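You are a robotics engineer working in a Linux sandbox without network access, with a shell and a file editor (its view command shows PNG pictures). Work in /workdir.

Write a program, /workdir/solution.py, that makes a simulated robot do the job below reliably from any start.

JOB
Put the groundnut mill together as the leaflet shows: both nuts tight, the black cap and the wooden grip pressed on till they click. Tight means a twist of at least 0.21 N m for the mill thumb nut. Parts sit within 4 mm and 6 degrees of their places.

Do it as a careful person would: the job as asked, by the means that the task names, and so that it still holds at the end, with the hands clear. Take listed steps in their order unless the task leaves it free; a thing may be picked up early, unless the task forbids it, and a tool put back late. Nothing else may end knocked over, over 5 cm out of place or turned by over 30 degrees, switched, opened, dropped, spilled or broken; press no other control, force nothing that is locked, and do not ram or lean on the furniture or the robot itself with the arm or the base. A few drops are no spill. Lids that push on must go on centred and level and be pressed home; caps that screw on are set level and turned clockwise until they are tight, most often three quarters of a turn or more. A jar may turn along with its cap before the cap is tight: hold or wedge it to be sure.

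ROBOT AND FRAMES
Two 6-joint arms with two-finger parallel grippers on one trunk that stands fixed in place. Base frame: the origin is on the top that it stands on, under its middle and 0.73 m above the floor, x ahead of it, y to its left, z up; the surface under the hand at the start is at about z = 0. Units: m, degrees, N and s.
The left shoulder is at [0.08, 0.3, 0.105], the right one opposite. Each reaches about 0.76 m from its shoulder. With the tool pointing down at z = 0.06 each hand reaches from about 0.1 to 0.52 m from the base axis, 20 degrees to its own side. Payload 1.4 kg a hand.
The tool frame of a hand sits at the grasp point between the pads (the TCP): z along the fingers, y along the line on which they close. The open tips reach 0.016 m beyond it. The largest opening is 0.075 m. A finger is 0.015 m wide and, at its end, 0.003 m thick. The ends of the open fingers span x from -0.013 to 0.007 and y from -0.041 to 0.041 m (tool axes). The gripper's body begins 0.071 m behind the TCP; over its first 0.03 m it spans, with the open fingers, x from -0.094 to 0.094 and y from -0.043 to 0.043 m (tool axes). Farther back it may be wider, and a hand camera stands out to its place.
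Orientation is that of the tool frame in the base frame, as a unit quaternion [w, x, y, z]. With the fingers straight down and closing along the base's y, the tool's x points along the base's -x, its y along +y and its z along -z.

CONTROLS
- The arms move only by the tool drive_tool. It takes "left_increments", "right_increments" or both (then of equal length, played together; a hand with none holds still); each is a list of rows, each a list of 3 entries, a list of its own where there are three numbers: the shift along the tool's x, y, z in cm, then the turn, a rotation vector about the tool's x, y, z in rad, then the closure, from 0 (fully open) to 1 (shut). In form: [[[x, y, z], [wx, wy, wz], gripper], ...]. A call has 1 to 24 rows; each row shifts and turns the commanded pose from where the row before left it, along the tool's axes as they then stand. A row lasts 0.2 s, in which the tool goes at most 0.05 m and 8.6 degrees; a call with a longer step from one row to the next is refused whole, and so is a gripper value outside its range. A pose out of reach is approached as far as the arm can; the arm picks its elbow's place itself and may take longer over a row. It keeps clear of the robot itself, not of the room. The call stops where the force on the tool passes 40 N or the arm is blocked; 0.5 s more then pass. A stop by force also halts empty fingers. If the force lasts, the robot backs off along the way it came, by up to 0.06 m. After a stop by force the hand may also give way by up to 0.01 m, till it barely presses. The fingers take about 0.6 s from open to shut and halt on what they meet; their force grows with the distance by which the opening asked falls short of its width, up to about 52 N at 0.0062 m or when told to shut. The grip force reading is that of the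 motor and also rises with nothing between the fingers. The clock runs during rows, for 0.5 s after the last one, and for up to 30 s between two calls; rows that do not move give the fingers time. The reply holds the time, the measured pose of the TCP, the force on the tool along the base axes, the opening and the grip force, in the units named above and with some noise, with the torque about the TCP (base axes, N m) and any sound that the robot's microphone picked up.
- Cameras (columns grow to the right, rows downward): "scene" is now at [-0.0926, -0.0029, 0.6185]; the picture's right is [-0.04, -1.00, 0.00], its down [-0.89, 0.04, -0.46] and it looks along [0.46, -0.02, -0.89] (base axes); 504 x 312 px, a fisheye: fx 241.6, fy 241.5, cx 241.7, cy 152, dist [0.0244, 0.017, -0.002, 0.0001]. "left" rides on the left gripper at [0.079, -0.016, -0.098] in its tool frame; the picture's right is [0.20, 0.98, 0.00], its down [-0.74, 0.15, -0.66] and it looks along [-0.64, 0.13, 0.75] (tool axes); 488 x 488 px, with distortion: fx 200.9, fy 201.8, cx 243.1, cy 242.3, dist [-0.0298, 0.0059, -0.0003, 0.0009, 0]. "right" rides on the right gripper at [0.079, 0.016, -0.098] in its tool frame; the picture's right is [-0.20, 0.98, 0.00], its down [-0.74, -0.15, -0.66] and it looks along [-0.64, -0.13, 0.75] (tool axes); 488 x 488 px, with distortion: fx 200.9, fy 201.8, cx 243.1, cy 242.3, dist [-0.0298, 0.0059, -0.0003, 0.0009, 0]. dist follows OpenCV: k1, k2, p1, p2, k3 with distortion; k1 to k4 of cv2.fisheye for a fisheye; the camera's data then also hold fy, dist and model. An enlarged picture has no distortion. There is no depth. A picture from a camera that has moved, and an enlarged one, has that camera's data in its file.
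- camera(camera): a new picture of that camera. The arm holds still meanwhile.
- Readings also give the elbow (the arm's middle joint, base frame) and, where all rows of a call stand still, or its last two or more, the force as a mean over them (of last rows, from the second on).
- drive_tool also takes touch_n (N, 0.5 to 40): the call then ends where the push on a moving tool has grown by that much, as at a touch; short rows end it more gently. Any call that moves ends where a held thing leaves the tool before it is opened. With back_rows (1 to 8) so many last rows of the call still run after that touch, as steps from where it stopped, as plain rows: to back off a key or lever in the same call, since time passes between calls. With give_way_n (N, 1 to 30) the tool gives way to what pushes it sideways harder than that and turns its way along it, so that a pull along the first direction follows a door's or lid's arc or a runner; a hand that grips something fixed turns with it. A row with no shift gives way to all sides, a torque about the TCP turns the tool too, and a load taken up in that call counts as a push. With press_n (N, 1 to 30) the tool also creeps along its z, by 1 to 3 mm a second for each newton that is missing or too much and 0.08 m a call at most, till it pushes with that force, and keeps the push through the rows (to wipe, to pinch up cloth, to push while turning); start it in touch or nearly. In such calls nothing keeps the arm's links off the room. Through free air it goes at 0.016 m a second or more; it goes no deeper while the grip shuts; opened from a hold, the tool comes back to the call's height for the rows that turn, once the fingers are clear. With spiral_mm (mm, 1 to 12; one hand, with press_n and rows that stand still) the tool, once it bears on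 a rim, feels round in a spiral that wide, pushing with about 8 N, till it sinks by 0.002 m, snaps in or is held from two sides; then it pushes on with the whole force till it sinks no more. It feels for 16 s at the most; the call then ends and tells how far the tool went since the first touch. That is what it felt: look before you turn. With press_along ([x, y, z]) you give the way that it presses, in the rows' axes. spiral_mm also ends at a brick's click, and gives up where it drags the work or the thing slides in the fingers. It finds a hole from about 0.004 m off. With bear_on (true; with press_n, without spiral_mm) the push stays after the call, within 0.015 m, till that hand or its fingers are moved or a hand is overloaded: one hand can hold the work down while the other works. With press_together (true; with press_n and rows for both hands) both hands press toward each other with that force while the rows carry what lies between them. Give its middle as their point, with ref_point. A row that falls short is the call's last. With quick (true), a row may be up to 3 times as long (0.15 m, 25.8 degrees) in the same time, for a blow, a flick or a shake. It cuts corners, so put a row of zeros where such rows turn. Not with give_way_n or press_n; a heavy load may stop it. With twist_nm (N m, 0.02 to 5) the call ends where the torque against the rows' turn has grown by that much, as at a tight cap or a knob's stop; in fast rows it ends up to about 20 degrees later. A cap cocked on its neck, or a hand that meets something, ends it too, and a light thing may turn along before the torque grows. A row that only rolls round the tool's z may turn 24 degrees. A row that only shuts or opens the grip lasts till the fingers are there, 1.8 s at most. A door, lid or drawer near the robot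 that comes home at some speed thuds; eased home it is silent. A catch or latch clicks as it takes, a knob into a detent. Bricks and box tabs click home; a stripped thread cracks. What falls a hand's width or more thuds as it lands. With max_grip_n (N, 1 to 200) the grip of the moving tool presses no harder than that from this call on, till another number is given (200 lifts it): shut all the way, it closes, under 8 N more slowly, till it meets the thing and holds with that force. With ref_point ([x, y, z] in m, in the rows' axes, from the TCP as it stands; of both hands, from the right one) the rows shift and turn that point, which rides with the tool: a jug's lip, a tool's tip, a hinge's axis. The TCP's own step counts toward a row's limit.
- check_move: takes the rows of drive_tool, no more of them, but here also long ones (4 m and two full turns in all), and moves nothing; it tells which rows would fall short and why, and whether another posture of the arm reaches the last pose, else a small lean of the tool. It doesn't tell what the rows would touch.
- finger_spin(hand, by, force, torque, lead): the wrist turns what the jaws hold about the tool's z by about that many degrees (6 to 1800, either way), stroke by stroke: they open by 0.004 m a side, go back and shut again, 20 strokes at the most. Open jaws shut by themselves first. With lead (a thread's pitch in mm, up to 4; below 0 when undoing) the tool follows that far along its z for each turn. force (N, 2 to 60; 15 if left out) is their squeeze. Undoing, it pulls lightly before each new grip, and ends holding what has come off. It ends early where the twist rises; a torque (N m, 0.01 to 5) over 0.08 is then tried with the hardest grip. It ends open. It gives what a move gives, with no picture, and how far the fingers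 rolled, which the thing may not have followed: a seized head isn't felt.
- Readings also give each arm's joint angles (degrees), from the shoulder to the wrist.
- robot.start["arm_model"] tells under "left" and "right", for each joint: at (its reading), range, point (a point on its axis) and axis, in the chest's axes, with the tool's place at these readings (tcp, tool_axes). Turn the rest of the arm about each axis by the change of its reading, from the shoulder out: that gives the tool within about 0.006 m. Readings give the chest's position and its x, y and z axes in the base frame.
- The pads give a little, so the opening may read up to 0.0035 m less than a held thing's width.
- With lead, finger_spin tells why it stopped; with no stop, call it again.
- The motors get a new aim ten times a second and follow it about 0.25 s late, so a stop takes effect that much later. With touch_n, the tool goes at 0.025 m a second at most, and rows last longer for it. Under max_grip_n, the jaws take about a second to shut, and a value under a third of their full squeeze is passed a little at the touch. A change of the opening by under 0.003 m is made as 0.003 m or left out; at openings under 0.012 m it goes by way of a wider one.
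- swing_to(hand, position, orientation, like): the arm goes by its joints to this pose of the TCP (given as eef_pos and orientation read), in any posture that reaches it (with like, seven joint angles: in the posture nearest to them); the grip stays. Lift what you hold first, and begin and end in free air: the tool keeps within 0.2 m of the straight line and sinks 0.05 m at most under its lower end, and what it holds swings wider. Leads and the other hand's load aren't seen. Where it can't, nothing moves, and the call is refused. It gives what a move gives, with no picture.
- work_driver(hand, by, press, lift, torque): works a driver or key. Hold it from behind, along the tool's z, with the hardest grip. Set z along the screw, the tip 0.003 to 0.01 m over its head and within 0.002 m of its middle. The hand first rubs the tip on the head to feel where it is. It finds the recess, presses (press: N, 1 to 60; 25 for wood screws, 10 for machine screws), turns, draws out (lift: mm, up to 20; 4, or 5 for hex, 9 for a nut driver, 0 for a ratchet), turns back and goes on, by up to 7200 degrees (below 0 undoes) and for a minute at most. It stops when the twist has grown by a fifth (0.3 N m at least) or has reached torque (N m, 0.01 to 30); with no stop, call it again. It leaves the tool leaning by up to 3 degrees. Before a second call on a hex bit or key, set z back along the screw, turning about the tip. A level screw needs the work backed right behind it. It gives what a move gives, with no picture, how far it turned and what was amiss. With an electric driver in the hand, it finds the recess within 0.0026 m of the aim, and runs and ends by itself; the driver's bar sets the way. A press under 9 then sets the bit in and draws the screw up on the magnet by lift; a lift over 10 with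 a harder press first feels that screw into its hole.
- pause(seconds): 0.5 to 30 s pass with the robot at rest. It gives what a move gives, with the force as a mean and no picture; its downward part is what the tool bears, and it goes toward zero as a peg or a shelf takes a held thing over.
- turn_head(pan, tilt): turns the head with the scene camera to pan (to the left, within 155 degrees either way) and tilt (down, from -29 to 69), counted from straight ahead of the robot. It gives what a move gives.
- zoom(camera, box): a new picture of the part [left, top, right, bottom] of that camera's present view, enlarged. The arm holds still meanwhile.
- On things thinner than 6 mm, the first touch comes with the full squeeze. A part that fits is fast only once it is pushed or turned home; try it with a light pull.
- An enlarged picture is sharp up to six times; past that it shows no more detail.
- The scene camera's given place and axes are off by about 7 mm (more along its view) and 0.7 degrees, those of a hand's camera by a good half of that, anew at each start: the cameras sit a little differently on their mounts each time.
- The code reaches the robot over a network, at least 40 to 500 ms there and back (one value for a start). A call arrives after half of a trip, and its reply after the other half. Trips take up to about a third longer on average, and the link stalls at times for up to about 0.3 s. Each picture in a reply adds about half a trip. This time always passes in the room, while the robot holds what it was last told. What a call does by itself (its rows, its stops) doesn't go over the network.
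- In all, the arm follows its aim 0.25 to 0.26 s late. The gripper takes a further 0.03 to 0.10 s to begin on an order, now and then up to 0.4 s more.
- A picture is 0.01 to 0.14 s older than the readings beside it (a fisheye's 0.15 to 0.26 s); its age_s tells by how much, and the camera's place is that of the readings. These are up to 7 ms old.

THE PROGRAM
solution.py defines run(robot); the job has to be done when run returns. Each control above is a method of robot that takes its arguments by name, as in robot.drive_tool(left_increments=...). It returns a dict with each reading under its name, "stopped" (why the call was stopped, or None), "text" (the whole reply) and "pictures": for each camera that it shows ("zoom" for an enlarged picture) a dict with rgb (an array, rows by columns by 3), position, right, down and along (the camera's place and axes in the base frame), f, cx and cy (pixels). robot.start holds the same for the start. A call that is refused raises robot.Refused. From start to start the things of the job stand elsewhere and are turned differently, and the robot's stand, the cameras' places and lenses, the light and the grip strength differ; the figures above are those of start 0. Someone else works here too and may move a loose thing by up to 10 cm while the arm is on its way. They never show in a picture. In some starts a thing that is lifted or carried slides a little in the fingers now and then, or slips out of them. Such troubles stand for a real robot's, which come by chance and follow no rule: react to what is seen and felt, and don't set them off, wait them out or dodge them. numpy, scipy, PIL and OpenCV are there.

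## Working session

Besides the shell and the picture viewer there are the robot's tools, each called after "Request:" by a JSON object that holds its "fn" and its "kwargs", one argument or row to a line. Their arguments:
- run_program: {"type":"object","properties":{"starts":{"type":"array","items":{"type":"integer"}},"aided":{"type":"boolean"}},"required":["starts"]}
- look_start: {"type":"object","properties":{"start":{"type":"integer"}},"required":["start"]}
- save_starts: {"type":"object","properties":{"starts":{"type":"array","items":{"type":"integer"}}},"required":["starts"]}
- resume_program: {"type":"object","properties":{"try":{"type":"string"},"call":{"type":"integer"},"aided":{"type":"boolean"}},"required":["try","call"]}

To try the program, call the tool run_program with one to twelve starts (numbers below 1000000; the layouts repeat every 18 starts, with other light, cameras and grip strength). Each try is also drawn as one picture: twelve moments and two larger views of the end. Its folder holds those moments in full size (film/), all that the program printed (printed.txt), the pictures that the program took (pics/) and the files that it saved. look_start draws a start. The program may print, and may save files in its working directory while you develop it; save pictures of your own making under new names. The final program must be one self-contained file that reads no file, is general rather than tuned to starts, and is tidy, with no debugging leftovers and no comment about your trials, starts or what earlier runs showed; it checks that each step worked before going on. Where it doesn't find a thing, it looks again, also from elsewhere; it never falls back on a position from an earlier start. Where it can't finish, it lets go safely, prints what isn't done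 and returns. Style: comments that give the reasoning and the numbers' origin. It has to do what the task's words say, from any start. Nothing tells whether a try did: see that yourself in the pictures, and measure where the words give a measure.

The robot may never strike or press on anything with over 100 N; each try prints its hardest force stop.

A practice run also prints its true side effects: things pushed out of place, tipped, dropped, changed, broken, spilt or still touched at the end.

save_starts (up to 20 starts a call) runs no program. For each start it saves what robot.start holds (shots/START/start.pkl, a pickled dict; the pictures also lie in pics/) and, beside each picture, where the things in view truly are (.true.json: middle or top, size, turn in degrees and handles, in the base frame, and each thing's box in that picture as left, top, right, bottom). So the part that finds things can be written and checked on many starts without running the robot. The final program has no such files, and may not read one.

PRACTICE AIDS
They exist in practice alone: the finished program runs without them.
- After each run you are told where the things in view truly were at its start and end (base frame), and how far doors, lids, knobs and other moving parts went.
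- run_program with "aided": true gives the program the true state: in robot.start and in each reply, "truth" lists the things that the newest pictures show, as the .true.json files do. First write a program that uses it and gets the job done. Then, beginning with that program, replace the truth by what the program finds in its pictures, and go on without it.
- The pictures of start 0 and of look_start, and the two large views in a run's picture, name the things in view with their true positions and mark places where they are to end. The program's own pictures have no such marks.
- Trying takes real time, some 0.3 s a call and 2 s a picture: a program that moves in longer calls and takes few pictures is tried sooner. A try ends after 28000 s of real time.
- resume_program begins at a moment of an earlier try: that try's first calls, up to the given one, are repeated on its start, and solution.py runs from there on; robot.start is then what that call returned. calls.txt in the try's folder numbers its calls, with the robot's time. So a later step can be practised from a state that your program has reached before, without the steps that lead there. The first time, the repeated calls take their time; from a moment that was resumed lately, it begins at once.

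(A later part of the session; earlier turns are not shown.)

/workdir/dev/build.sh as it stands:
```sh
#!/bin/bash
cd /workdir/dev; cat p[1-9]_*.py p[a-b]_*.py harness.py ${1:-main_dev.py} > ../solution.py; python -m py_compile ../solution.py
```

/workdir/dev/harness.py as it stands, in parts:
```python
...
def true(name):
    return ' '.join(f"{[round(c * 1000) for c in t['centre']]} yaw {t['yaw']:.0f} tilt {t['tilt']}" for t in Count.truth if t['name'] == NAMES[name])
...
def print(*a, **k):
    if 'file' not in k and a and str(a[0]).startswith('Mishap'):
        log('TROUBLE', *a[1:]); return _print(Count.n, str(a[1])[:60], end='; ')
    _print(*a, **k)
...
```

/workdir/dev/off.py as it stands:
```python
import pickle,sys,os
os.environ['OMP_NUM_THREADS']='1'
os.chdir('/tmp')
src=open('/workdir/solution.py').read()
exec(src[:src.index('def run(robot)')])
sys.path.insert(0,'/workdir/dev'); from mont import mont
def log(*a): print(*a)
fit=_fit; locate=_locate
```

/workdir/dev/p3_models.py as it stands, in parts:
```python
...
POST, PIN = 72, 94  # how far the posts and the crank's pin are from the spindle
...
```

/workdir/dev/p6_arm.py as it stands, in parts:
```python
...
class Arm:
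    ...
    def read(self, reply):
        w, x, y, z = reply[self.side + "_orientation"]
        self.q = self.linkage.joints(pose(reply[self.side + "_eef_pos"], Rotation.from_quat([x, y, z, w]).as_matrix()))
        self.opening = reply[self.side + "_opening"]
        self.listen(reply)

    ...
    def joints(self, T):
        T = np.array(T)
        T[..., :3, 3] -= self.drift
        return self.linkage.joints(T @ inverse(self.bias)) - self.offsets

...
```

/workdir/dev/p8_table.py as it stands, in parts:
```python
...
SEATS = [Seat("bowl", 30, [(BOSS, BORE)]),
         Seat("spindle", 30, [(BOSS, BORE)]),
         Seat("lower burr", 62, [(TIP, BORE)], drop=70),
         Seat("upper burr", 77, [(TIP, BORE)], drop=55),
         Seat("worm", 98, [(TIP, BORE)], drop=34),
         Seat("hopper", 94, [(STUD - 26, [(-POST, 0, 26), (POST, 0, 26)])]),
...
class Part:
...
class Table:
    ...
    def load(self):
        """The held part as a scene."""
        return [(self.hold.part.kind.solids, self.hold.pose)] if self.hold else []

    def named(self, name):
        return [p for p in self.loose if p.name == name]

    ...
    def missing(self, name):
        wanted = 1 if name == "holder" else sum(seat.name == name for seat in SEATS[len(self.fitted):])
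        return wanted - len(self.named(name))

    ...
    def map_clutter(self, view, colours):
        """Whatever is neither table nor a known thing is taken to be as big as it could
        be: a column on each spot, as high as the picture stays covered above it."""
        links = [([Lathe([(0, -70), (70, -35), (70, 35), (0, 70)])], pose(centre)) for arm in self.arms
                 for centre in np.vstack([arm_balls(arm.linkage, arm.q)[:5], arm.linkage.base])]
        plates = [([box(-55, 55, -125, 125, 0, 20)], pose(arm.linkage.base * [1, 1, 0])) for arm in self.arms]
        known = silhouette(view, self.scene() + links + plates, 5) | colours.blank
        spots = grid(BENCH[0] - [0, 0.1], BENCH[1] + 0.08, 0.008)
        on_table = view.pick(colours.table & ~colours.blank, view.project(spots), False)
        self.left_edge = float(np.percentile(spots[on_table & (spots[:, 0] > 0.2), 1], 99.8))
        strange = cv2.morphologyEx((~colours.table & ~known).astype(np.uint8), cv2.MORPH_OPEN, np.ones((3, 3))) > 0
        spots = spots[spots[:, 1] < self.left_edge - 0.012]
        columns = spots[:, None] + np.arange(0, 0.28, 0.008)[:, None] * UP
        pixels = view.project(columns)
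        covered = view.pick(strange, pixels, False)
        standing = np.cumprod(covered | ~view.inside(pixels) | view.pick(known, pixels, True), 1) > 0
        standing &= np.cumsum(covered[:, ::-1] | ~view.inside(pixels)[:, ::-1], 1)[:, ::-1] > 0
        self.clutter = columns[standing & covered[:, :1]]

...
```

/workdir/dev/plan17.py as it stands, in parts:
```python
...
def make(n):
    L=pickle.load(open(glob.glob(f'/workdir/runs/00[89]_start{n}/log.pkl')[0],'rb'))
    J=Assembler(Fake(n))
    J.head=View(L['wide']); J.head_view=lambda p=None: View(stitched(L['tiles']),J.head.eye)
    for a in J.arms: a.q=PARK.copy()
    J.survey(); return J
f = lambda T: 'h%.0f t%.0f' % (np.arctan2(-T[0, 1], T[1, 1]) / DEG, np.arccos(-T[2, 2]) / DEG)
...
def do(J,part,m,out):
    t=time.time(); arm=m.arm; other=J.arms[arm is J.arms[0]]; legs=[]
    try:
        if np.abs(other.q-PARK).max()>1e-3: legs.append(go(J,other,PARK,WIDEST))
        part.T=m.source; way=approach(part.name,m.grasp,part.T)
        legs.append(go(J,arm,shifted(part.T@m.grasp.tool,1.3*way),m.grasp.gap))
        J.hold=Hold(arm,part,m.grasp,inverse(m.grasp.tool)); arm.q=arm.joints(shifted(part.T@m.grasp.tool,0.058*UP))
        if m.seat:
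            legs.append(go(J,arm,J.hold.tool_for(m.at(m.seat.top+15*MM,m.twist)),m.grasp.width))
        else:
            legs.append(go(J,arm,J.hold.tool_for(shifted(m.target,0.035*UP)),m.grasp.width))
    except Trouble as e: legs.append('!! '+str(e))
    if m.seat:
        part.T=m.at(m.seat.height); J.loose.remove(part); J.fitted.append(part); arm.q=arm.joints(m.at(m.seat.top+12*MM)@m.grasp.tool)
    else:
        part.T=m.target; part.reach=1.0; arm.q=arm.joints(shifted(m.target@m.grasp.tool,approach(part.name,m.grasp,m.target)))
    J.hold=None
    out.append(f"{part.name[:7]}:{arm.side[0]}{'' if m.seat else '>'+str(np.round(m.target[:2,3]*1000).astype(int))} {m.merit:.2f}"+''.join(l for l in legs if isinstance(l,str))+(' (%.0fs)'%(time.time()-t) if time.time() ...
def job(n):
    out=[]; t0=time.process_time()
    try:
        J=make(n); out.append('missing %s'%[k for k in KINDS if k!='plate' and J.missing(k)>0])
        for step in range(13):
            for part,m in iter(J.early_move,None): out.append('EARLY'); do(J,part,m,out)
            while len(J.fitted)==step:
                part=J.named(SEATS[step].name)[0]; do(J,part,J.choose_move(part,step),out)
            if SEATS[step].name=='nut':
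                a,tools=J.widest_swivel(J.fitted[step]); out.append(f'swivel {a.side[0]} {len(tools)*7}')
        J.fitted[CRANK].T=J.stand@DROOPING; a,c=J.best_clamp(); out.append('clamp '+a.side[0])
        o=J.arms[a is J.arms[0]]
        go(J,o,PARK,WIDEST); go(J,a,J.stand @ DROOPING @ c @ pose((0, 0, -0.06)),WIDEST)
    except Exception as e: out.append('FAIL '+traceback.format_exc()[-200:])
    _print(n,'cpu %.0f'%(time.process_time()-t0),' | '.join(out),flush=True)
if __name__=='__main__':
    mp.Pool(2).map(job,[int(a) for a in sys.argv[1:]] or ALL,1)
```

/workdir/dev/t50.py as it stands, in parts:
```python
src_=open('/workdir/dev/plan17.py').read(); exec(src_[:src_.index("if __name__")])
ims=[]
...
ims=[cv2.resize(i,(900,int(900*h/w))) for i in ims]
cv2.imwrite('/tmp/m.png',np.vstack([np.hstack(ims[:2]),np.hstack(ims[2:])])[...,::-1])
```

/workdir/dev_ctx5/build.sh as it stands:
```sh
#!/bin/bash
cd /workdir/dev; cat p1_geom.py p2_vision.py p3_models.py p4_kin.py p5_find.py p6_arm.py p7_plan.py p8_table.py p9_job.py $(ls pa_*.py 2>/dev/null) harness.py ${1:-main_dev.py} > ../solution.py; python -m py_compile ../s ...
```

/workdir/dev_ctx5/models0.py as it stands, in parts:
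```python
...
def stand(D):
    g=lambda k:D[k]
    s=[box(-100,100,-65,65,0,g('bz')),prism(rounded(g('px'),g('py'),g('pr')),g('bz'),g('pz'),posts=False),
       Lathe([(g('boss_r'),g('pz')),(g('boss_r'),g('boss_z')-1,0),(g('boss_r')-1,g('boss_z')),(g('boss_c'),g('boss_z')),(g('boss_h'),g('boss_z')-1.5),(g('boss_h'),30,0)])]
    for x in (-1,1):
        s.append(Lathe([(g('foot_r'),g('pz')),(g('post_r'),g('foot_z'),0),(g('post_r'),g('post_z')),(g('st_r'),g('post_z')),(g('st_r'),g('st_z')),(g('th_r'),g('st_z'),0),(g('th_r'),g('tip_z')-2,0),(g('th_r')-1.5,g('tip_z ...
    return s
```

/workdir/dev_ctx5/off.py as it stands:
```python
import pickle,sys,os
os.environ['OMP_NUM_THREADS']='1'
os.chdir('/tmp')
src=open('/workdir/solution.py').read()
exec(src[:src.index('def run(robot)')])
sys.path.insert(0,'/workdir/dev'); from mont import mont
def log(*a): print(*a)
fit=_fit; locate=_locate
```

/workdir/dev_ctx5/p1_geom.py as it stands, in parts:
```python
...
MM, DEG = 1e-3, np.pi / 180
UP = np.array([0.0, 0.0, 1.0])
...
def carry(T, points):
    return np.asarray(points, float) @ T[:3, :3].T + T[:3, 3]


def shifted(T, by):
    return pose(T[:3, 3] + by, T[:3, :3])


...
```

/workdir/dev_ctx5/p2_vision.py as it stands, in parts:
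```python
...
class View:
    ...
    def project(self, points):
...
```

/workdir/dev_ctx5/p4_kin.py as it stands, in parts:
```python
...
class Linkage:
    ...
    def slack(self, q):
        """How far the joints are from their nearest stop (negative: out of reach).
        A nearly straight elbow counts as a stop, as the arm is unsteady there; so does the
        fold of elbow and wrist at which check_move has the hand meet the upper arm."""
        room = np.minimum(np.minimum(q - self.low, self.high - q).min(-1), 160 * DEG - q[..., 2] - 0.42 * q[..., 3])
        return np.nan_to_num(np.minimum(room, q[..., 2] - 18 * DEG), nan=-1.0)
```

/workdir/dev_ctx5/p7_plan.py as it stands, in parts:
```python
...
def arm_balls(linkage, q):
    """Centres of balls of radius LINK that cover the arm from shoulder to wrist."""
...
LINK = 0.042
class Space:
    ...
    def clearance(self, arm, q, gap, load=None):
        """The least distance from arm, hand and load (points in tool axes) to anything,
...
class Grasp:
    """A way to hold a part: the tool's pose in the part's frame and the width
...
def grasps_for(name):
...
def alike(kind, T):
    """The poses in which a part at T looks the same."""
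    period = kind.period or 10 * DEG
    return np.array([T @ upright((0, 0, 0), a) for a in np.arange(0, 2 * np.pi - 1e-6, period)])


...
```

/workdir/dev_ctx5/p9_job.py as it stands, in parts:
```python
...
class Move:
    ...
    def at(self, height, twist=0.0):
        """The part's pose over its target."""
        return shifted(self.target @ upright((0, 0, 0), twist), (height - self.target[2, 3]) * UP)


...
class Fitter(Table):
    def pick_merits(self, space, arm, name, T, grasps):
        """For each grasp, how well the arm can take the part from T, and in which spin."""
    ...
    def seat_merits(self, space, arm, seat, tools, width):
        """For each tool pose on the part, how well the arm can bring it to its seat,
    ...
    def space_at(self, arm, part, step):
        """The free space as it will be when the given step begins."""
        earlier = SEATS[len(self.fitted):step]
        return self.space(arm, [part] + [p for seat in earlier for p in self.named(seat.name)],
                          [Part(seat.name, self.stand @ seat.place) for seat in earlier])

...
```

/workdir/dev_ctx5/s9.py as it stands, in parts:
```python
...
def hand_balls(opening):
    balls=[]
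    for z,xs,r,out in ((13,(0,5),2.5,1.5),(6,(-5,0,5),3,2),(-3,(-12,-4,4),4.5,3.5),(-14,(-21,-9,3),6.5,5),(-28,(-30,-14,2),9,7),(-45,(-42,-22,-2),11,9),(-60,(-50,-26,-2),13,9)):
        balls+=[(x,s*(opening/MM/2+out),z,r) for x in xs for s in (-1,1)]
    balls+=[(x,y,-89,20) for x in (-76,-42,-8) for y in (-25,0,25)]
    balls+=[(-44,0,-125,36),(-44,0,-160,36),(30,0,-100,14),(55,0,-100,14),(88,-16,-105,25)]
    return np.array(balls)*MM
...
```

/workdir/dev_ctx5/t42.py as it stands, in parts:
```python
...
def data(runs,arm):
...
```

```bash
cd /workdir/dev; cat >> plan17.py <<'EOF'
EOF
cat > t51.py <<'EOF'
src_=open('/workdir/dev/plan17.py').read(); exec(src_[:src_.index("if __name__")])
def tightest(sp,arm,T,gap):
    b=hand_balls(gap); c=carry(T,b[:,:3]); d,i=sp.tree.query(c); k=np.argmin(d-b[:,3])
    l=arm_balls(arm.linkage,arm.joints(T)); d2,i2=sp.tree.query(np.nan_to_num(l)); k2=np.argmin(d2)
    return 'ball %s %.0f at %s; link %d %.0f at %s'%(np.round(b[k]*1000),(d[k]-b[k,3])*1000,np.round(sp.tree.data[i[k]]*1000),k2,(d2[k2]-LINK)*1000,np.round(sp.tree.data[i2[k2]]*1000))
def why(J,name,step,grasps,top=4):
    part=J.named(name)[0]
    for arm in J.arms:
        sp=J.space_at(arm,part,step)
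        picks,src=J.pick_merits(sp,arm,name,part.T,grasps)
        for i in np.argsort(-picks)[:top]:
            T=src[i]@grasps[i].tool; q=arm.joints(np.array([T,shifted(T,0.058*UP)]))
            print(name,step,arm.side,'%.2f'%picks[i],grasps[i].point*1000,f(T),'slack',np.round(arm.linkage.slack(q)/DEG),'clear',np.round(sp.clearance(arm,np.nan_to_num(q),grasps[0].gap)*1000),'q',np.round(q[0]/DEG),tightest(sp,arm,T,grasps[0].gap))
if __name__=='__main__':
    tilts=(22,28,34,39,45,52,60,68)
    G=[Grasp((x, 0, 7), h, t, 13.6) for x in (30, 55) for h in (0, 180) for t in tilts]+ [Grasp((0, 0, 8), h, t, 26, cost=0.1) for h in (-24,-12, 12,24, 156,168,192, 204) for t in tilts]+ [Grasp((PIN, 0, 29), h, t, 8, floor=15, cost=0.3) for h in range(0, 360, 10) for t in tilts]
    J=make(8); why(J,'crank',0,G); why(J,'crank',10,G); print(J.named('crank')[0].T)
    J=make(15); why(J,'crank',0,G); why(J,'crank',10,G)
    J=make(14); why(J,'grip',12,[Grasp((0, 0, z), 0, s*t, 23.6, depth=9) for s in (-1,1) for t in range(50,131,8) for z in (20,)],8); print(J.named('grip')[0].T, J.arms[1].linkage.low/DEG,J.arms[1].linkage.high/DEG)
EOF
python t51.py | grep -v 'TRUTH\|SURVEY'
```

```text
crank 0 left -0.20 [94.  0. 29.] h-38 t45 slack [53. 45.] clear [1. 2.] q [-25.  53.  71.  27.  -9.  10.] ball [  84.   16. -111.   22.] 1 at [456. 145.  30.]; link 9 24 at [416. 144. 178.]
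crank 0 left -0.26 [94.  0. 29.] h-58 t45 slack [46. 36.] clear [1. 1.] q [-22.  49.  64.  37. -25.  28.] ball [-82.  28. -59.  14.] 1 at [600.  58. 136.]; link 11 16 at [600. 106. 208.]
crank 0 left -0.37 [94.  0. 29.] h-48 t45 slack [50. 41.] clear [ 0. -0.] q [-23.  51.  68.  31. -18.  18.] ball [-82.  28. -59.  14.] 0 at [600.  58. 136.]; link 9 29 at [416. 144. 178.]
crank 0 left -0.45 [94.  0. 29.] h-48 t39 slack [40. 29.] clear [-0. -1.] q [-24.  47.  58.  43. -15.  19.] ball [-82.  28. -59.  14.] -0 at [600.  58. 136.]; link 11 17 at [600.  82. 216.]
crank 0 right -0.23 [94.  0. 29.] h42 t45 slack [35. 24.] clear [1. 1.] q [34. 42. 53. 35.  6. -6.] ball [-82. -28. -59.  14.] 1 at [600.  34. 136.]; link 10 32 at [418.   2. 177.]
crank 0 right -0.33 [94.  0. 29.] h52 t52 slack [45. 37.] clear [0. 7.] q [ 31.  45.  63.  22.  16. -13.] ball [  84.  -16. -111.   22.] 0 at [503. -80.  34.]; link 9 41 at [414.  -2. 177.]
crank 0 right -0.42 [94.  0. 29.] h52 t45 slack [32. 21.] clear [-0. -1.] q [ 32.  41.  50.  37.  14. -14.] ball [-82. -28. -59.  14.] -0 at [600.  34. 136.]; link 11 31 at [600. -22. 216.]
crank 0 right -0.64 [94.  0. 29.] h52 t39 slack [17. -3.] clear [-0. -1.] q [ 32.  35.  35.  52.  12. -15.] ball [-82. -28. -59.  14.] -0 at [600.  34. 136.]; link 11 17 at [600.  10. 216.]
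crank 10 left -0.11 [0. 0. 8.] h-64 t45 slack [52. 44.] clear [3. 3.] q [ -9.  52.  70.  41. -35.  45.] ball [-82.  28. -59.  14.] 3 at [600. 146. 120.]; link 11 6 at [600. 218. 192.]
crank 10 left -0.26 [94.  0. 29.] h-58 t45 slack [46. 36.] clear [1. 1.] q [-22.  49.  64.  37. -25.  28.] ball [-82.  28. -59.  14.] 1 at [600.  58. 136.]; link 11 16 at [600. 106. 208.]
crank 10 left -0.37 [94.  0. 29.] h-48 t45 slack [50. 41.] clear [ 0. -0.] q [-23.  51.  68.  31. -18.  18.] ball [  84.  -16. -111.   22.] 0 at [439. 122.  56.]; link 10 16 at [461.  97. 140.]
crank 10 left -0.51 [94.  0. 29.] h-68 t45 slack [38. 27.] clear [-1. -1.] q [-20.  45.  56.  45. -32.  38.] ball [-82.  28. -59.  14.] 2 at [600.  34. 136.]; link 11 -1 at [600. 114. 208.]
crank 10 right -0.23 [94.  0. 29.] h42 t45 slack [35. 24.] clear [1. 1.] q [34. 42. 53. 35.  6. -6.] ball [-82. -28. -59.  14.] 1 at [600.  34. 136.]; link 10 21 at [428.  -1. 178.]
crank 10 right -0.33 [94.  0. 29.] h52 t52 slack [45. 37.] clear [0. 7.] q [ 31.  45.  63.  22.  16. -13.] ball [  84.  -16. -111.   22.] 0 at [503. -80.  34.]; link 10 30 at [427.  -5. 169.]
crank 10 right -0.42 [94.  0. 29.] h52 t45 slack [32. 21.] clear [-0. -1.] q [ 32.  41.  50.  37.  14. -14.] ball [-82. -28. -59.  14.] -0 at [600.  34. 136.]; link 11 31 at [600. -22. 216.]
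crank 10 right -0.64 [94.  0. 29.] h52 t39 slack [17. -3.] clear [-0. -1.] q [ 32.  35.  35.  52.  12. -15.] ball [-82. -28. -59.  14.] -0 at [600.  34. 136.]; link 11 17 at [600.  10. 216.]
[[ 0.03  1.   -0.    0.55]
 [-1.    0.03  0.    0.14]
 [ 0.    0.    1.   -0.  ]
 [ 0.    0.    0.    1.  ]]
crank 0 left 0.97 [94.  0. 29.] h-36 t52 slack [65. 65.] clear [13. 17.] q [-13.  62.  90.  12. -18.  15.] ball [-82.  28. -59.  14.] 17 at [608. 170. 136.]; link 9 42 at [404. 149. 177.]
crank 0 left 0.77 [94.  0. 29.] h-26 t45 slack [65. 57.] clear [10. 10.] q [-15.  60.  83.  22.  -7.   7.] ball [-82.  28. -59.  14.] 10 at [608. 170. 136.]; link 9 39 at [404. 148. 178.]
crank 0 left 0.57 [94.  0. 29.] h-36 t45 slack [63. 55.] clear [8. 8.] q [-13.  59.  81.  25. -15.  16.] ball [-82.  28. -59.  14.] 8 at [608. 170. 136.]; link 11 46 at [608. 186. 216.]
crank 0 left 0.24 [94.  0. 29.] h-36 t39 slack [54. 45.] clear [6. 5.] q [-14.  56.  72.  36. -13.  17.] ball [-82.  28. -59.  14.] 6 at [608. 170. 136.]; link 11 30 at [608. 178. 216.]
crank 0 right 0.41 [0. 0. 8.] h52 t34 slack [23.  7.] clear [16. 16.] q [ 36.  37.  41.  53.   9. -13.] ball [  84.   16. -111.   22.] 16 at [406.  -6.  65.]; link 10 34 at [407.   1. 177.]
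crank 0 right 0.26 [0. 0. 8.] h52 t39 slack [35. 24.] clear [ 6. 18.] q [ 36.  42.  53.  41.  10. -13.] ball [  84.  -16. -111.   22.] 6 at [453. -77.  30.]; link 10 24 at [407.   1. 177.]
crank 0 right -0.20 [0. 0. 8.] h76 t39 slack [21.  4.] clear [ 2. 31.] q [ 33.  35.  39.  56.  26. -37.] ball [  84.   16. -111.   22.] 2 at [466. -81.  30.]; link 11 31 at [608.   2. 200.]
crank 0 right -0.33 [0. 0. 8.] h88 t45 slack [18.  1.] clear [11. 14.] q [ 30.  32.  36.  59.  37. -49.] ball [  84.   16. -111.   22.] 11 at [468. -87.  30.]; link 11 14 at [608. -14. 184.]
crank 10 left 0.97 [94.  0. 29.] h-36 t52 slack [65. 65.] clear [13. 17.] q [-13.  62.  90.  12. -18.  15.] ball [-82.  28. -59.  14.] 17 at [608. 170. 136.]; link 9 32 at [407. 159. 178.]
crank 10 left 0.96 [94.  0. 29.] h-46 t52 slack [61. 61.] clear [13. 13.] q [-10.  60.  86.  17. -27.  23.] ball [-82.  28. -59.  14.] 13 at [608. 170. 136.]; link 9 46 at [407. 159. 178.]
crank 10 left 0.86 [94.  0. 29.] h-56 t52 slack [53. 53.] clear [11. 11.] q [ -9.  57.  80.  26. -35.  33.] ball [-82.  28. -59.  14.] 11 at [608. 170. 136.]; link 11 32 at [608. 226. 200.]
crank 10 left 0.81 [94.  0. 29.] h-66 t52 slack [46. 45.] clear [11. 11.] q [ -7.  53.  72.  37. -42.  45.] ball [-82.  28. -59.  14.] 11 at [608. 170. 136.]; link 11 13 at [608. 242. 192.]
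crank 10 right 0.94 [0. 0. 8.] h76 t45 slack [32. 22.] clear [15. 23.] q [ 31.  40.  50.  44.  30. -35.] ball [ -1.  23. -24.   9.] 19 at [468.  41.  21.]; link 11 37 at [608. -14. 192.]
crank 10 right 0.19 [0. 0. 8.] h52 t34 slack [23.  7.] clear [8. 8.] q [ 36.  37.  41.  53.   9. -13.] ball [ -4.  28. -59.  14.] 8 at [458.  59.  64.]; link 10 21 at [446.  41. 140.]
crank 10 right 0.08 [0. 0. 8.] h76 t39 slack [21.  4.] clear [18. 22.] q [ 33.  35.  39.  56.  26. -37.] ball [-57.  28. -84.  16.] 21 at [454.  58. 128.]; link 11 31 at [608.   2. 200.]
crank 10 right 0.07 [0. 0. 8.] h52 t39 slack [35. 24.] clear [5. 5.] q [ 36.  42.  53.  41.  10. -13.] ball [ -4.  28. -59.  14.] 5 at [455.  52.  63.]; link 10 13 at [418.   2. 175.]
grip 12 left -0.30 [ 0.  0. 20.] h85 t51 slack [2. 2.] clear [-48.  24.] q [ -39.   37.   55.   33.   35. -116.] ball [-82.  33. -59.  14.] -10 at [521.  25.  45.]; link 10 45 at [476. -11.  45.]
grip 12 left -0.53 [ 0.  0. 20.] h72 t110 slack [-1.  2.] clear [-121.  -24.] q [-43.   4.  56. -75.  25.  99.] ball [-82.  28. -84.  16.] -8 at [ 480. -110.    8.]; link 11 23 at [476. -11.  -0.]
grip 12 left -0.58 [ 0.  0. 20.] h86 t61 slack [-1. -1.] clear [-56.  19.] q [ -43.   35.   58.   24.   49. -119.] ball [-82.  28. -84.  16.] -15 at [490.   7.  45.]; link 10 37 at [476. -11.  45.]
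grip 12 left -0.73 [ 0.  0. 20.] h75 t120 slack [ 1. -2.] clear [-128.  -48.] q [-45. -14.  23. -74.  32. 107.] ball [-82.  28. -84.  16.] -10 at [ 488. -118.    0.]; link 11 19 at [ 400. -102.    0.]
grip 12 left -0.77 [ 0.  0. 20.] h72 t110 slack [-3.  0.] clear [-126.  -26.] q [-41.   6.  63. -77.  15.  98.] ball [  84.   16. -111.   22.] -12 at [524.  73.  -0.]; link 11 15 at [476.  -7.  -0.]
grip 12 left -0.78 [ 0.  0. 20.] h-90 t70 slack [ 3. -4.] clear [-64.  28.] q [-48.  11.  21.  29.  57.  61.] ball [ -44.    0. -162.   36.] -24 at [ 448. -134.   56.]; link 10 -30 at [ 448. -134.   56.]
grip 12 left -0.87 [ 0.  0. 20.] h-105 t115 slack [-4. -2.] clear [-121.  -38.] q [-22.   1.  52. -78. -27. -86.] ball [-82.   0. -84.  16.] -11 at [600.  74.   0.]; link 6 -26 at [382. 176.  21.]
grip 12 left -0.88 [ 0.  0. 20.] h90 t71 slack [-4. -4.] clear [-61.  10.] q [ -45.   30.   57.   17.   62. -122.] ball [-82.  28. -84.  16.] -14 at [480. -11.  26.]; link 10 8 at [ 448. -118.   56.]
grip 12 right -0.19 [ 0.  0. 20.] h-99 t30 slack [3. 3.] clear [5. 5.] q [ 15.  34.  43.  60.  22. 115.] ball [ -44.    0. -162.   36.] 15 at [ 592. -206.  136.]; link 11 5 at [ 600. -206.  160.]
grip 12 right -0.24 [ 0.  0. 20.] h-96 t40 slack [3. 3.] clear [-37.  40.] q [ 26.  49.  72.  30. -17. 115.] ball [-82. -33. -59.  14.] 28 at [ 496. -134.    8.]; link 10 56 at [ 448. -118.   56.]
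grip 12 right -0.29 [ 0.  0. 20.] h-94 t61 slack [2. 2.] clear [-56.  27.] q [ 34.  47.  81.   9. -45. 116.] ball [  84.  -16. -111.   22.] -19 at [517.  66.  45.]; link 10 32 at [476. -11.  45.]
grip 12 right -0.29 [ 0.  0. 20.] h-95 t50 slack [2. 2.] clear [-48.  39.] q [ 30.  49.  78.  20. -31. 116.] ball [  84.  -16. -111.   22.] 6 at [512.  52.  45.]; link 10 47 at [ 448. -118.   56.]
grip 12 right -0.36 [ 0.  0. 20.] h-98 t23 slack [1. 1.] clear [-9. 12.] q [ 20.  39.  48.  58.   2. 117.] ball [  84.   16. -111.   22.] 12 at [608.  18. 144.]; link 11 56 at [ 592. -206.  184.]
grip 12 right -0.59 [ 0.  0. 20.] h-99 t23 slack [ 2. -1.] clear [ 7. 13.] q [ 17.  32.  35.  69.  14. 116.] ball [  84.   16. -111.   22.] 13 at [608.  18. 152.]; link 10 24 at [ 592. -206.  160.]
grip 12 right -0.67 [ 0.  0. 20.] h-99 t37 slack [ 2. -2.] clear [-19. -19.] q [ 12.  26.  31.  70.  34. 116.] ball [ -44.    0. -162.   36.] -12 at [ 592. -206.  120.]; link 10 -19 at [ 592. -206.  128.]
grip 12 right -1.02 [ 0.  0. 20.] h-94 t62 slack [-5. -5.] clear [-56.  21.] q [ 36.  43.  72.  22. -54. 123.] ball [  84.  -16. -111.   22.] -18 at [528.  73.  37.]; link 10 24 at [476. -11.  45.]
[[-0.01  0.99 -0.16  0.6 ]
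 [-0.06 -0.16 -0.99 -0.03]
 [-1.   -0.    0.06  0.01]
 [ 0.    0.    0.    1.  ]] [-148.    -27.97  -11.71  -74.26  -88.   -118.  ] [173.   178.03 161.29 101.74  88.   118.  ]
```

```bash
cd /workdir; python - <<'EOF'
import json,glob
for n in (0,8,14):
    seen=set()
    for f in glob.glob(f'shots/{n}/pics/*.true.json'):
        j=json.load(open(f)); T=j if isinstance(j,list) else j.get('things',[])
        for t in T:
            if t['name'] not in seen: seen.add(t['name']); 
            else: continue
            if 'leaf' in t['name'] or 'card' in t['name'] or 'sheet' in t['name']: print(n,t)
    print(seen)
EOF
ls runs/008_start8; ls shots/8/pics
```

```text
{'bridge bar', 'little burner cap', 'burner crown', 'feed worm', 'paste bowl', 'spindle cap', 'crank grip', 'mill hopper', 'upper burr', 'mill spindle', 'lower burr', 'mill crank', 'spindle holder', 'spacer collar', 'mill thumb nut'}
{'bridge bar', 'little burner cap', 'burner crown', 'feed worm', 'paste bowl', 'spindle cap', 'crank grip', 'mill hopper', 'upper burr', 'square pan support', 'mill spindle', 'lower burr', 'mill crank', 'spacer collar', 'mill thumb nut'}
{'bridge bar', 'burner crown', 'feed worm', 'paste bowl', 'spindle cap', 'mill stand', 'crank grip', 'mill hopper', 'upper burr', 'one-ring cooker', 'mill spindle', 'lower burr', 'mill crank', 'spacer collar', 'mill thumb nut'}
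calls.txt
film
film.png
log.pkl
pics
printed.txt
solution.py
000_left.json
000_left.png
000_left.true.json
000_right.json
000_right.png
000_right.true.json
000_scene.json
000_scene.png
000_scene.true.json
```

```bash
cd /workdir/dev; cat > t52.py <<'EOF'
src_=open('/workdir/dev/plan17.py').read(); exec(src_[:src_.index("if __name__")])
ims=[]
for n in (8,14):
    J=make(n); v=J.head
    im=cv2.resize(v.rgb,None,fx=3,fy=3,interpolation=cv2.INTER_CUBIC)
    S=J.stand[:3,3]
    for lean,col in ((0,(255,0,0)),(12,(0,255,0)),(20,(0,0,255))):
        for y in (-0.15,0.15):
            pts=np.array([[S[0]+0.19+z*np.tan(lean*DEG),S[1]+y,z] for z in np.arange(0,0.28,0.02)])
            for p in v.project(pts): cv2.circle(im,tuple(np.round(p*3+1).astype(int)),2,col,-1)
    ims.append(im[:500])
cv2.imwrite('/tmp/m.png',np.vstack(ims)[...,::-1])
EOF
python t52.py >/dev/null; ls ../runs/026_start0/film | head -20
```

```text
00_0s.png
01_40s.png
02_91s.png
03_154s.png
04_221s.png
05_309s.png
06_429s.png
07_601s.png
08_789s.png
09_978s.png
10_1146s.png
11_1295s.png
```

View /tmp/m.png

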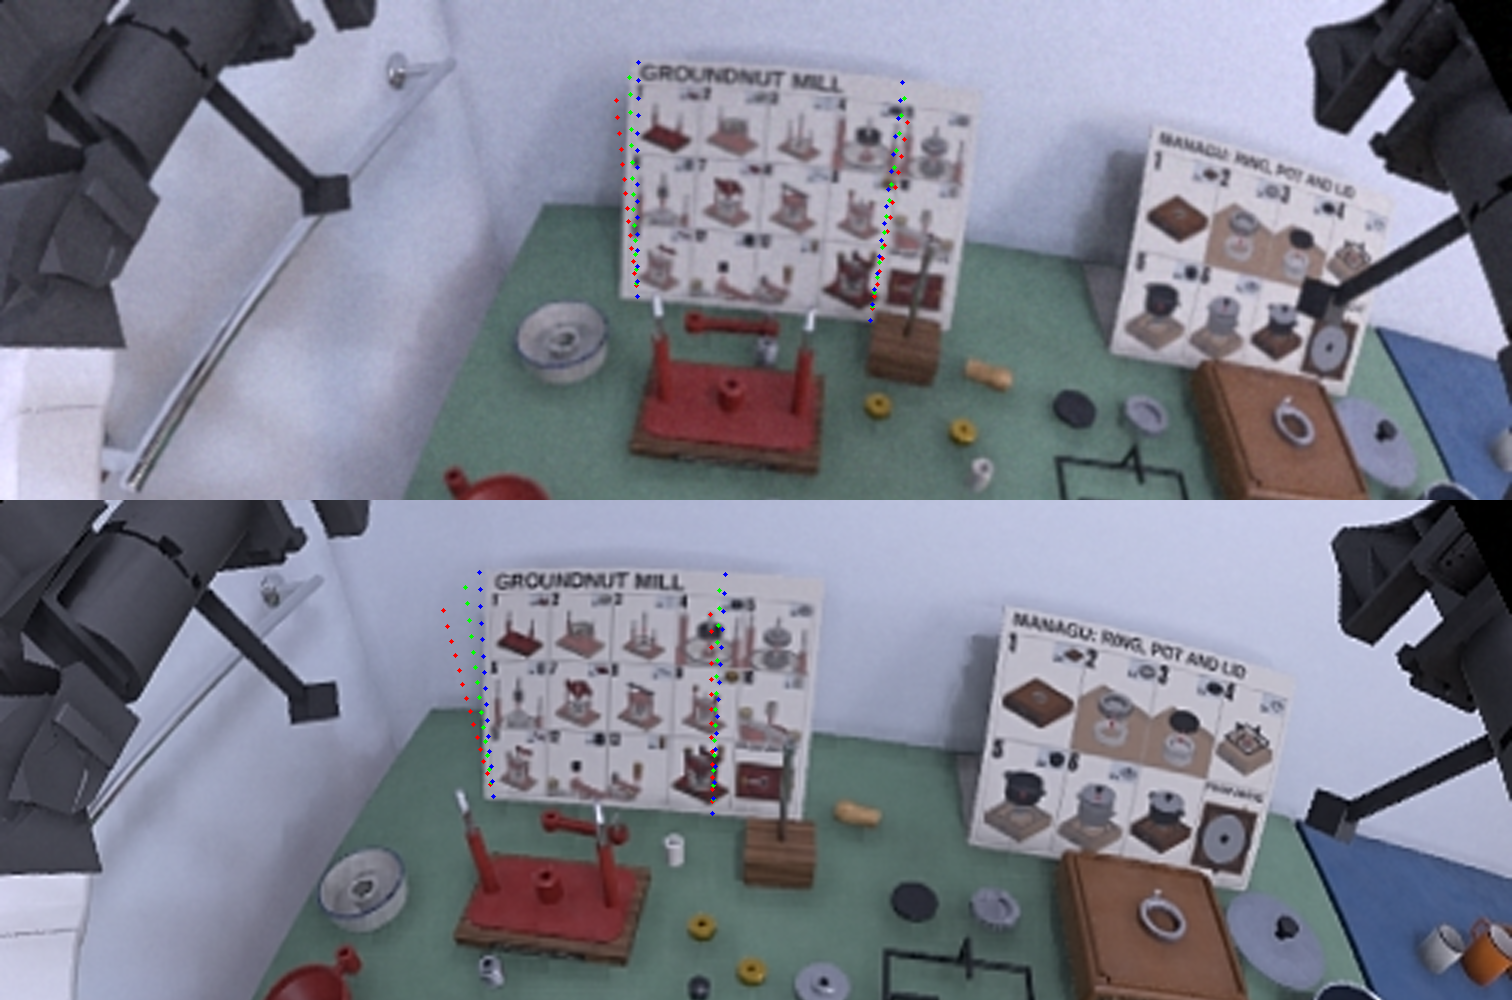

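```bash
cd /workdir/dev; python - <<'EOF'
import re
p='p8_table.py'; s=open(p).read()
s=s.replace("""        columns = spots[:, None] + np.arange(0, 0.28, 0.008)[:, None] * UP
""","""        # Well behind the stand there are only the leaflets, which lean back by 25 degrees or so.
        lean = np.where(spots[:, 0] > self.stand[0, 3] + 0.16, np.tan(18 * DEG), 0)
        columns = spots[:, None] + np.arange(0, 0.28, 0.008)[:, None] * (UP + lean[:, None, None] * [1, 0, 0])
""")
open(p,'w').write(s)
p='plan17.py'; s=open(p).read()
s=s.replace("J.fitted.append(part); arm.q=arm.joints(m.at(m.seat.top+12*MM)@m.grasp.tool)","J.fitted.append(part); arm.q=arm.joints(m.at(m.seat.top+12*MM,m.twist)@m.grasp.tool)")
s=s.replace("            for part,m in iter(J.early_move,None)","            if step==2 and J.missing('grip'): J.loose.append(Part('grip',pickle.load(open('/workdir/runs/029_start0/state_12.pkl','rb'))['loose'][-1][1])); print(J.loose[-1].middle)\n            for part,m in iter(J.early_move,None)")
open(p,'w').write(s)
EOF
./build.sh; time python plan17.py 0 8 14 15 10 3 2>&1 | grep -v '^SURVEY\|^TRUTH\|^SWIVEL\|^$\|~~~'
```

```text
[ 0.61 -0.26  0.01]
0 cpu 25 missing ['grip'] | bowl:l 0.40 | spindle:r 0.98 | lower b:r 0.95 | upper b:l 0.95 | worm:r 0.65 | hopper:r 0.82 | bridge:r 0.63 | nut:r 0.90 | swivel l 119 | nut:l 0.96 | swivel r 105 | collar:l 0.51 | crank:l>[241 -33] 0.99 (5s) | crank:r 0.67 | cap:r 0.82 | grip:r 0.46 | clamp r
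8 cpu 25 missing [] | EARLY | worm:l>[290 -70] 0.98 | bowl:l 0.42 | spindle:r 0.95 | lower b:l 0.80 | upper b:l 0.94 | worm:l 0.65 | hopper:l 0.43 | bridge:r>[230 -10] 0.93 | bridge:l 0.62 | nut:l 0.94 | swivel l 105 | nut:r 0.96 | swivel l 63 | collar:l 0.53 | crank:l 0.62 | cap:l 0.82 | grip:r 0.70 | clamp r
15 cpu 30 missing [] | bowl:l 0.42 | spindle:l 0.95 | lower b:l 0.94 | upper b:l 0.94 | worm:l 0.65 | hopper:r 0.86 | bridge:r 0.63 | nut:r>[260 -10] 1.37 | nut:l 0.98 | swivel l 119 | nut:r 0.98 | swivel l 77 | collar:l 0.40 | crank:l>[183 -10] 0.86 | crank:l 0.61 | cap:r 0.46 | grip:r 0.83 | clamp r
14 cpu 31 missing [] | bowl:l 0.42 | spindle:l 0.94 | lower b:r>[230 -10] 0.80 | lower b:l 0.98 | upper b:l 0.98 | worm:l 0.72 | hopper:l 0.32 | bridge:r>[230  20] 0.23 | bridge:l 0.03 | nut:l 0.98 | swivel l 119 | nut:l 0.98 | swivel l 119 | collar:l 0.63 | crank:l 0.41 | cap:l 0.84 | FAIL hoose_move(part,step),out)
  File "<string>", line 1587, in choose_move
Trouble: no arm can bring the grip from where it lies
3 cpu 30 missing [] | bowl:l 0.42 (6s) | spindle:r 0.95 | lower b:l 0.94 | upper b:l 0.94 | worm:l 0.65 | hopper:l 0.93 | bridge:r>[260 -40] 0.90 | bridge:l 0.61 | nut:l 0.93 | swivel l 119 | nut:r 0.95 | swivel l 91 | collar:l 0.60 | crank:l>[301  27] 0.67 | crank:l 0.47 | cap:l 0.77 | grip:r 0.83 | clamp r
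10 cpu 37 missing [] | bowl:l 0.42 | spindle:l 0.94 | lower b:l 0.72 | upper b:r>[320 -10] 1.33 | upper b:l 0.98 | worm:l 0.72 | hopper:l 0.91 | bridge:l>[380  20] 0.37 | bridge:l 0.18 | nut:l 0.88 | swivel l 119 | nut:l 0.98 | swivel l 119 | collar:l 0.63 | crank:l>[367 -10] 0.83 | crank:l 0.54 | cap:l 0.84 | grip:l 0.49 | clamp r
real	1m33.202s
user	2m54.999s
sys	0m3.117s
```

```bash
cd /workdir/dev; cat > t53.py <<'EOF'
src_=open('/workdir/dev/t51.py').read(); exec(src_[:src_.rindex("if __name__")])
J=make(14); part=J.named('grip')[0]; arm=J.arms[1]; sp=J.space_at(arm,part,12)
for t in (-130,-114,-98,-82,-66,-50,50,66,82,98,114,130):
    g=Grasp((0,0,20),0,t,23.6,depth=9)
    for S in alike(part.kind,part.T):
        T=S@g.tool
        if abs(T[2,1])<0.45 and T[2,2]<0:
            q=arm.joints(np.array([T,shifted(T,0.058*UP)]))
            if abs(np.nan_to_num(q[0,5]))<100*DEG and arm.linkage.slack(q)[0]>0: print(t,f(T),'%.0f'%(np.arcsin(T[2,1])/DEG),'slack',np.round(arm.linkage.slack(q)/DEG),'clear',np.round(sp.clearance(arm,np.nan_to_num(q),g.gap)*1000),'q',np.round(q[0]/DEG),tightest(sp,arm,T,g.gap))
part=J.named('bridge')[0]
for arm in J.arms:
  sp=J.space_at(arm,part,6); G=grasps_for('bridge')
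  me,ta,tw=J.seat_merits(sp,arm,SEATS[6],np.array([g.tool for g in G]),0.024)
  for i in np.argsort(-me)[:6]:
    T=ta[i]@G[i].tool; q=arm.joints(np.array([T,shifted(T,0.07*UP)]))
    print(arm.side,'%.2f'%me[i],G[i].point*1000,f(T),tw[i]/DEG,'slack',np.round(arm.linkage.slack(q)/DEG),'clear',np.round(sp.clearance(arm,np.nan_to_num(q),0.032)*1000),'q',np.round(q[0]/DEG),tightest(sp,arm,T,0.032))
EOF
python t53.py | grep -v 'TRUTH\|SURVEY'
```

```text
-66 h82 t28 -20 slack [ 13. -57.] clear [-10. -24.] q [ 27.  32.  31.  63.   6. -57.] ball [-54.  31. -40.  12.] 8 at [546.  -6.  45.]; link 1 68 at [ 232. -310.  104.]
-50 h81 t38 -10 slack [ 12. -57.] clear [ 8. -6.] q [ 20.  31.  30.  63.  27. -58.] ball [  84.  -16. -111.   22.] 9 at [ 610. -206.   56.]; link 1 58 at [ 232. -310.  104.]
-50 h82 t41 -20 slack [34. 24.] clear [-10.  32.] q [ 22.  41.  52.  44.  22. -60.] ball [  84.  -16. -111.   22.] 15 at [ 610. -206.   56.]; link 1 74 at [ 232. -310.  104.]
left 0.12 [0. 0. 8.] h-66 t43 14.999999999999998 slack [19.  2.] clear [ 9. 13.] q [ 11.  85.  80.  83. -42.  72.] ball [-24. -20. -11.   7.] 9 at [396. 273. 190.]; link 10 90 at [401. 277. 217.]
left -0.03 [0. 0. 8.] h-66 t39 14.999999999999998 slack [18.  1.] clear [10. 13.] q [  9.  84.  78.  84. -37.  71.] ball [-24.  20. -11.   7.] 10 at [406. 276. 190.]; link 10 87 at [401. 277. 217.]
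left -0.24 [0. 0. 8.] h-66 t34 14.999999999999998 slack [16. -2.] clear [10. 13.] q [  6.  83.  75.  86. -32.  69.] ball [-11. -20. -11.   7.] 10 at [396. 273. 182.]; link 10 85 at [401. 277. 217.]
left -0.52 [0. 0. 8.] h-66 t28 14.999999999999998 slack [13. -5.] clear [ 9. 14.] q [  3.  81.  72.  88. -26.  67.] ball [-11. -20. -11.   7.] 9 at [396. 273. 182.]; link 10 82 at [401. 277. 217.]
left -0.76 [0. 0. 8.] h66 t43 -14.999999999999998 slack [11. -7.] clear [ 9. 13.] q [-19.  80.  75.  91.  43. -83.] ball [-24.  20. -11.   7.] 9 at [396. 278. 190.]; link 10 90 at [399. 273. 217.]
left -0.79 [0. 0. 8.] h-74 t43 14.999999999999998 slack [11. -7.] clear [ 9. 13.] q [ 11.  80.  75.  91. -43.  83.] ball [-24.  20. -11.   7.] 9 at [406. 276. 190.]; link 10 90 at [401. 277. 217.]
right -6.04 [0. 0. 8.] h66 t43 0.0 slack [-57. -57.] clear [-46. -46.] q [58. nan nan nan  5. -5.] ball [-24.  20. -11.   7.] 9 at [396. 278. 190.]; link 0 -35 at [-6.  0.  2.]
right -6.04 [0. 0. 8.] h66 t15 0.0 slack [-57. -57.] clear [-46. -46.] q [60. nan nan nan -1. -5.] ball [-54.  26. -40.  12.] 0 at [404. 346. 178.]; link 0 -35 at [-6.  0.  2.]
right -6.04 [0. 0. 8.] h66 t39 0.0 slack [-57. -57.] clear [-46. -46.] q [59. nan nan nan  5. -6.] ball [-24.  20. -11.   7.] 10 at [396. 278. 190.]; link 0 -35 at [-6.  0.  2.]
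right -6.04 [0. 0. 8.] h66 t34 0.0 slack [-57. -57.] clear [-46. -46.] q [59. nan nan nan  4. -6.] ball [-11. -20. -11.   7.] 9 at [405. 273. 182.]; link 0 -35 at [-6.  0.  2.]
right -6.04 [0. 0. 8.] h66 t0 0.0 slack [-57. -57.] clear [-46. -46.] q [60. nan nan nan  0. -6.] ball [  2. -20. -11.   7.] 9 at [405. 273. 174.]; link 0 -35 at [-6.  0.  2.]
right -6.04 [0. 0. 8.] h66 t28 0.0 slack [-57. -57.] clear [-46. -46.] q [59. nan nan nan  3. -6.] ball [-11. -20. -11.   7.] 9 at [405. 273. 182.]; link 0 -35 at [-6.  0.  2.]
```

```bash
cd /workdir/dev; grep -n "hand_balls\|\.merit(\|clearance(" p*.py | grep -v "^pf"
```

```text
p7_plan.py:6:def hand_balls(gap):
p7_plan.py:42:    def clearance(self, arm, q, gap, load=None):
p7_plan.py:46:        balls, links = hand_balls(gap), arm_balls(arm.linkage, q + arm.offsets) + arm.drift
p7_plan.py:67:            merit[able] = np.minimum(merit[able], (self.clearance(arm, q[able], gap) - 3 * MM) / (9 * MM))
p7_plan.py:82:        nodes = np.vstack([ends, nodes[self.clearance(arm, nodes, gap, load) > 0.008]])
p7_plan.py:83:        places, tight = arm.tools(nodes)[:, :3, 3], self.clearance(arm, ends, gap, load)
p7_plan.py:106:                    if np.any(self.clearance(arm, q, gap, load) < needed):
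p8_table.py:108:                           carry(other.linkage.tool(PARK), hand_balls(0.05)[::5, :3]),
p8_table.py:250:        free = np.minimum(self.space(arm).clearance(arm, np.nan_to_num(q), max(arm.gap, 0.04)), room)
p9_plan.py:55:        merits = space.merit(arm, tools, grasps[0].gap).min(2)
p9_plan.py:76:        merits = space.merit(arm, paths, width + 8 * MM).min(-1) - 0.1 * np.abs(roll) - 0.2 * np.abs(twists)
pa_handle.py:197:        roomy = self.space(arm).clearance(arm, arm.q[None], grasp.gap)[0] > 5 * MM
pa_handle.py:225:                room = space.clearance(arm, path, arm.opening, load)
pb_job.py:136:                able = space.merit(arm, lifted(tools, [0, 8 * MM, 35 * MM]), 0.044).min(1) > 0.15
pb_job.py:232:        merits = np.array([self.space(arm, [crank, self.fitted[GRIP]]).merit(arm, tools, WIDEST).min(1)
```

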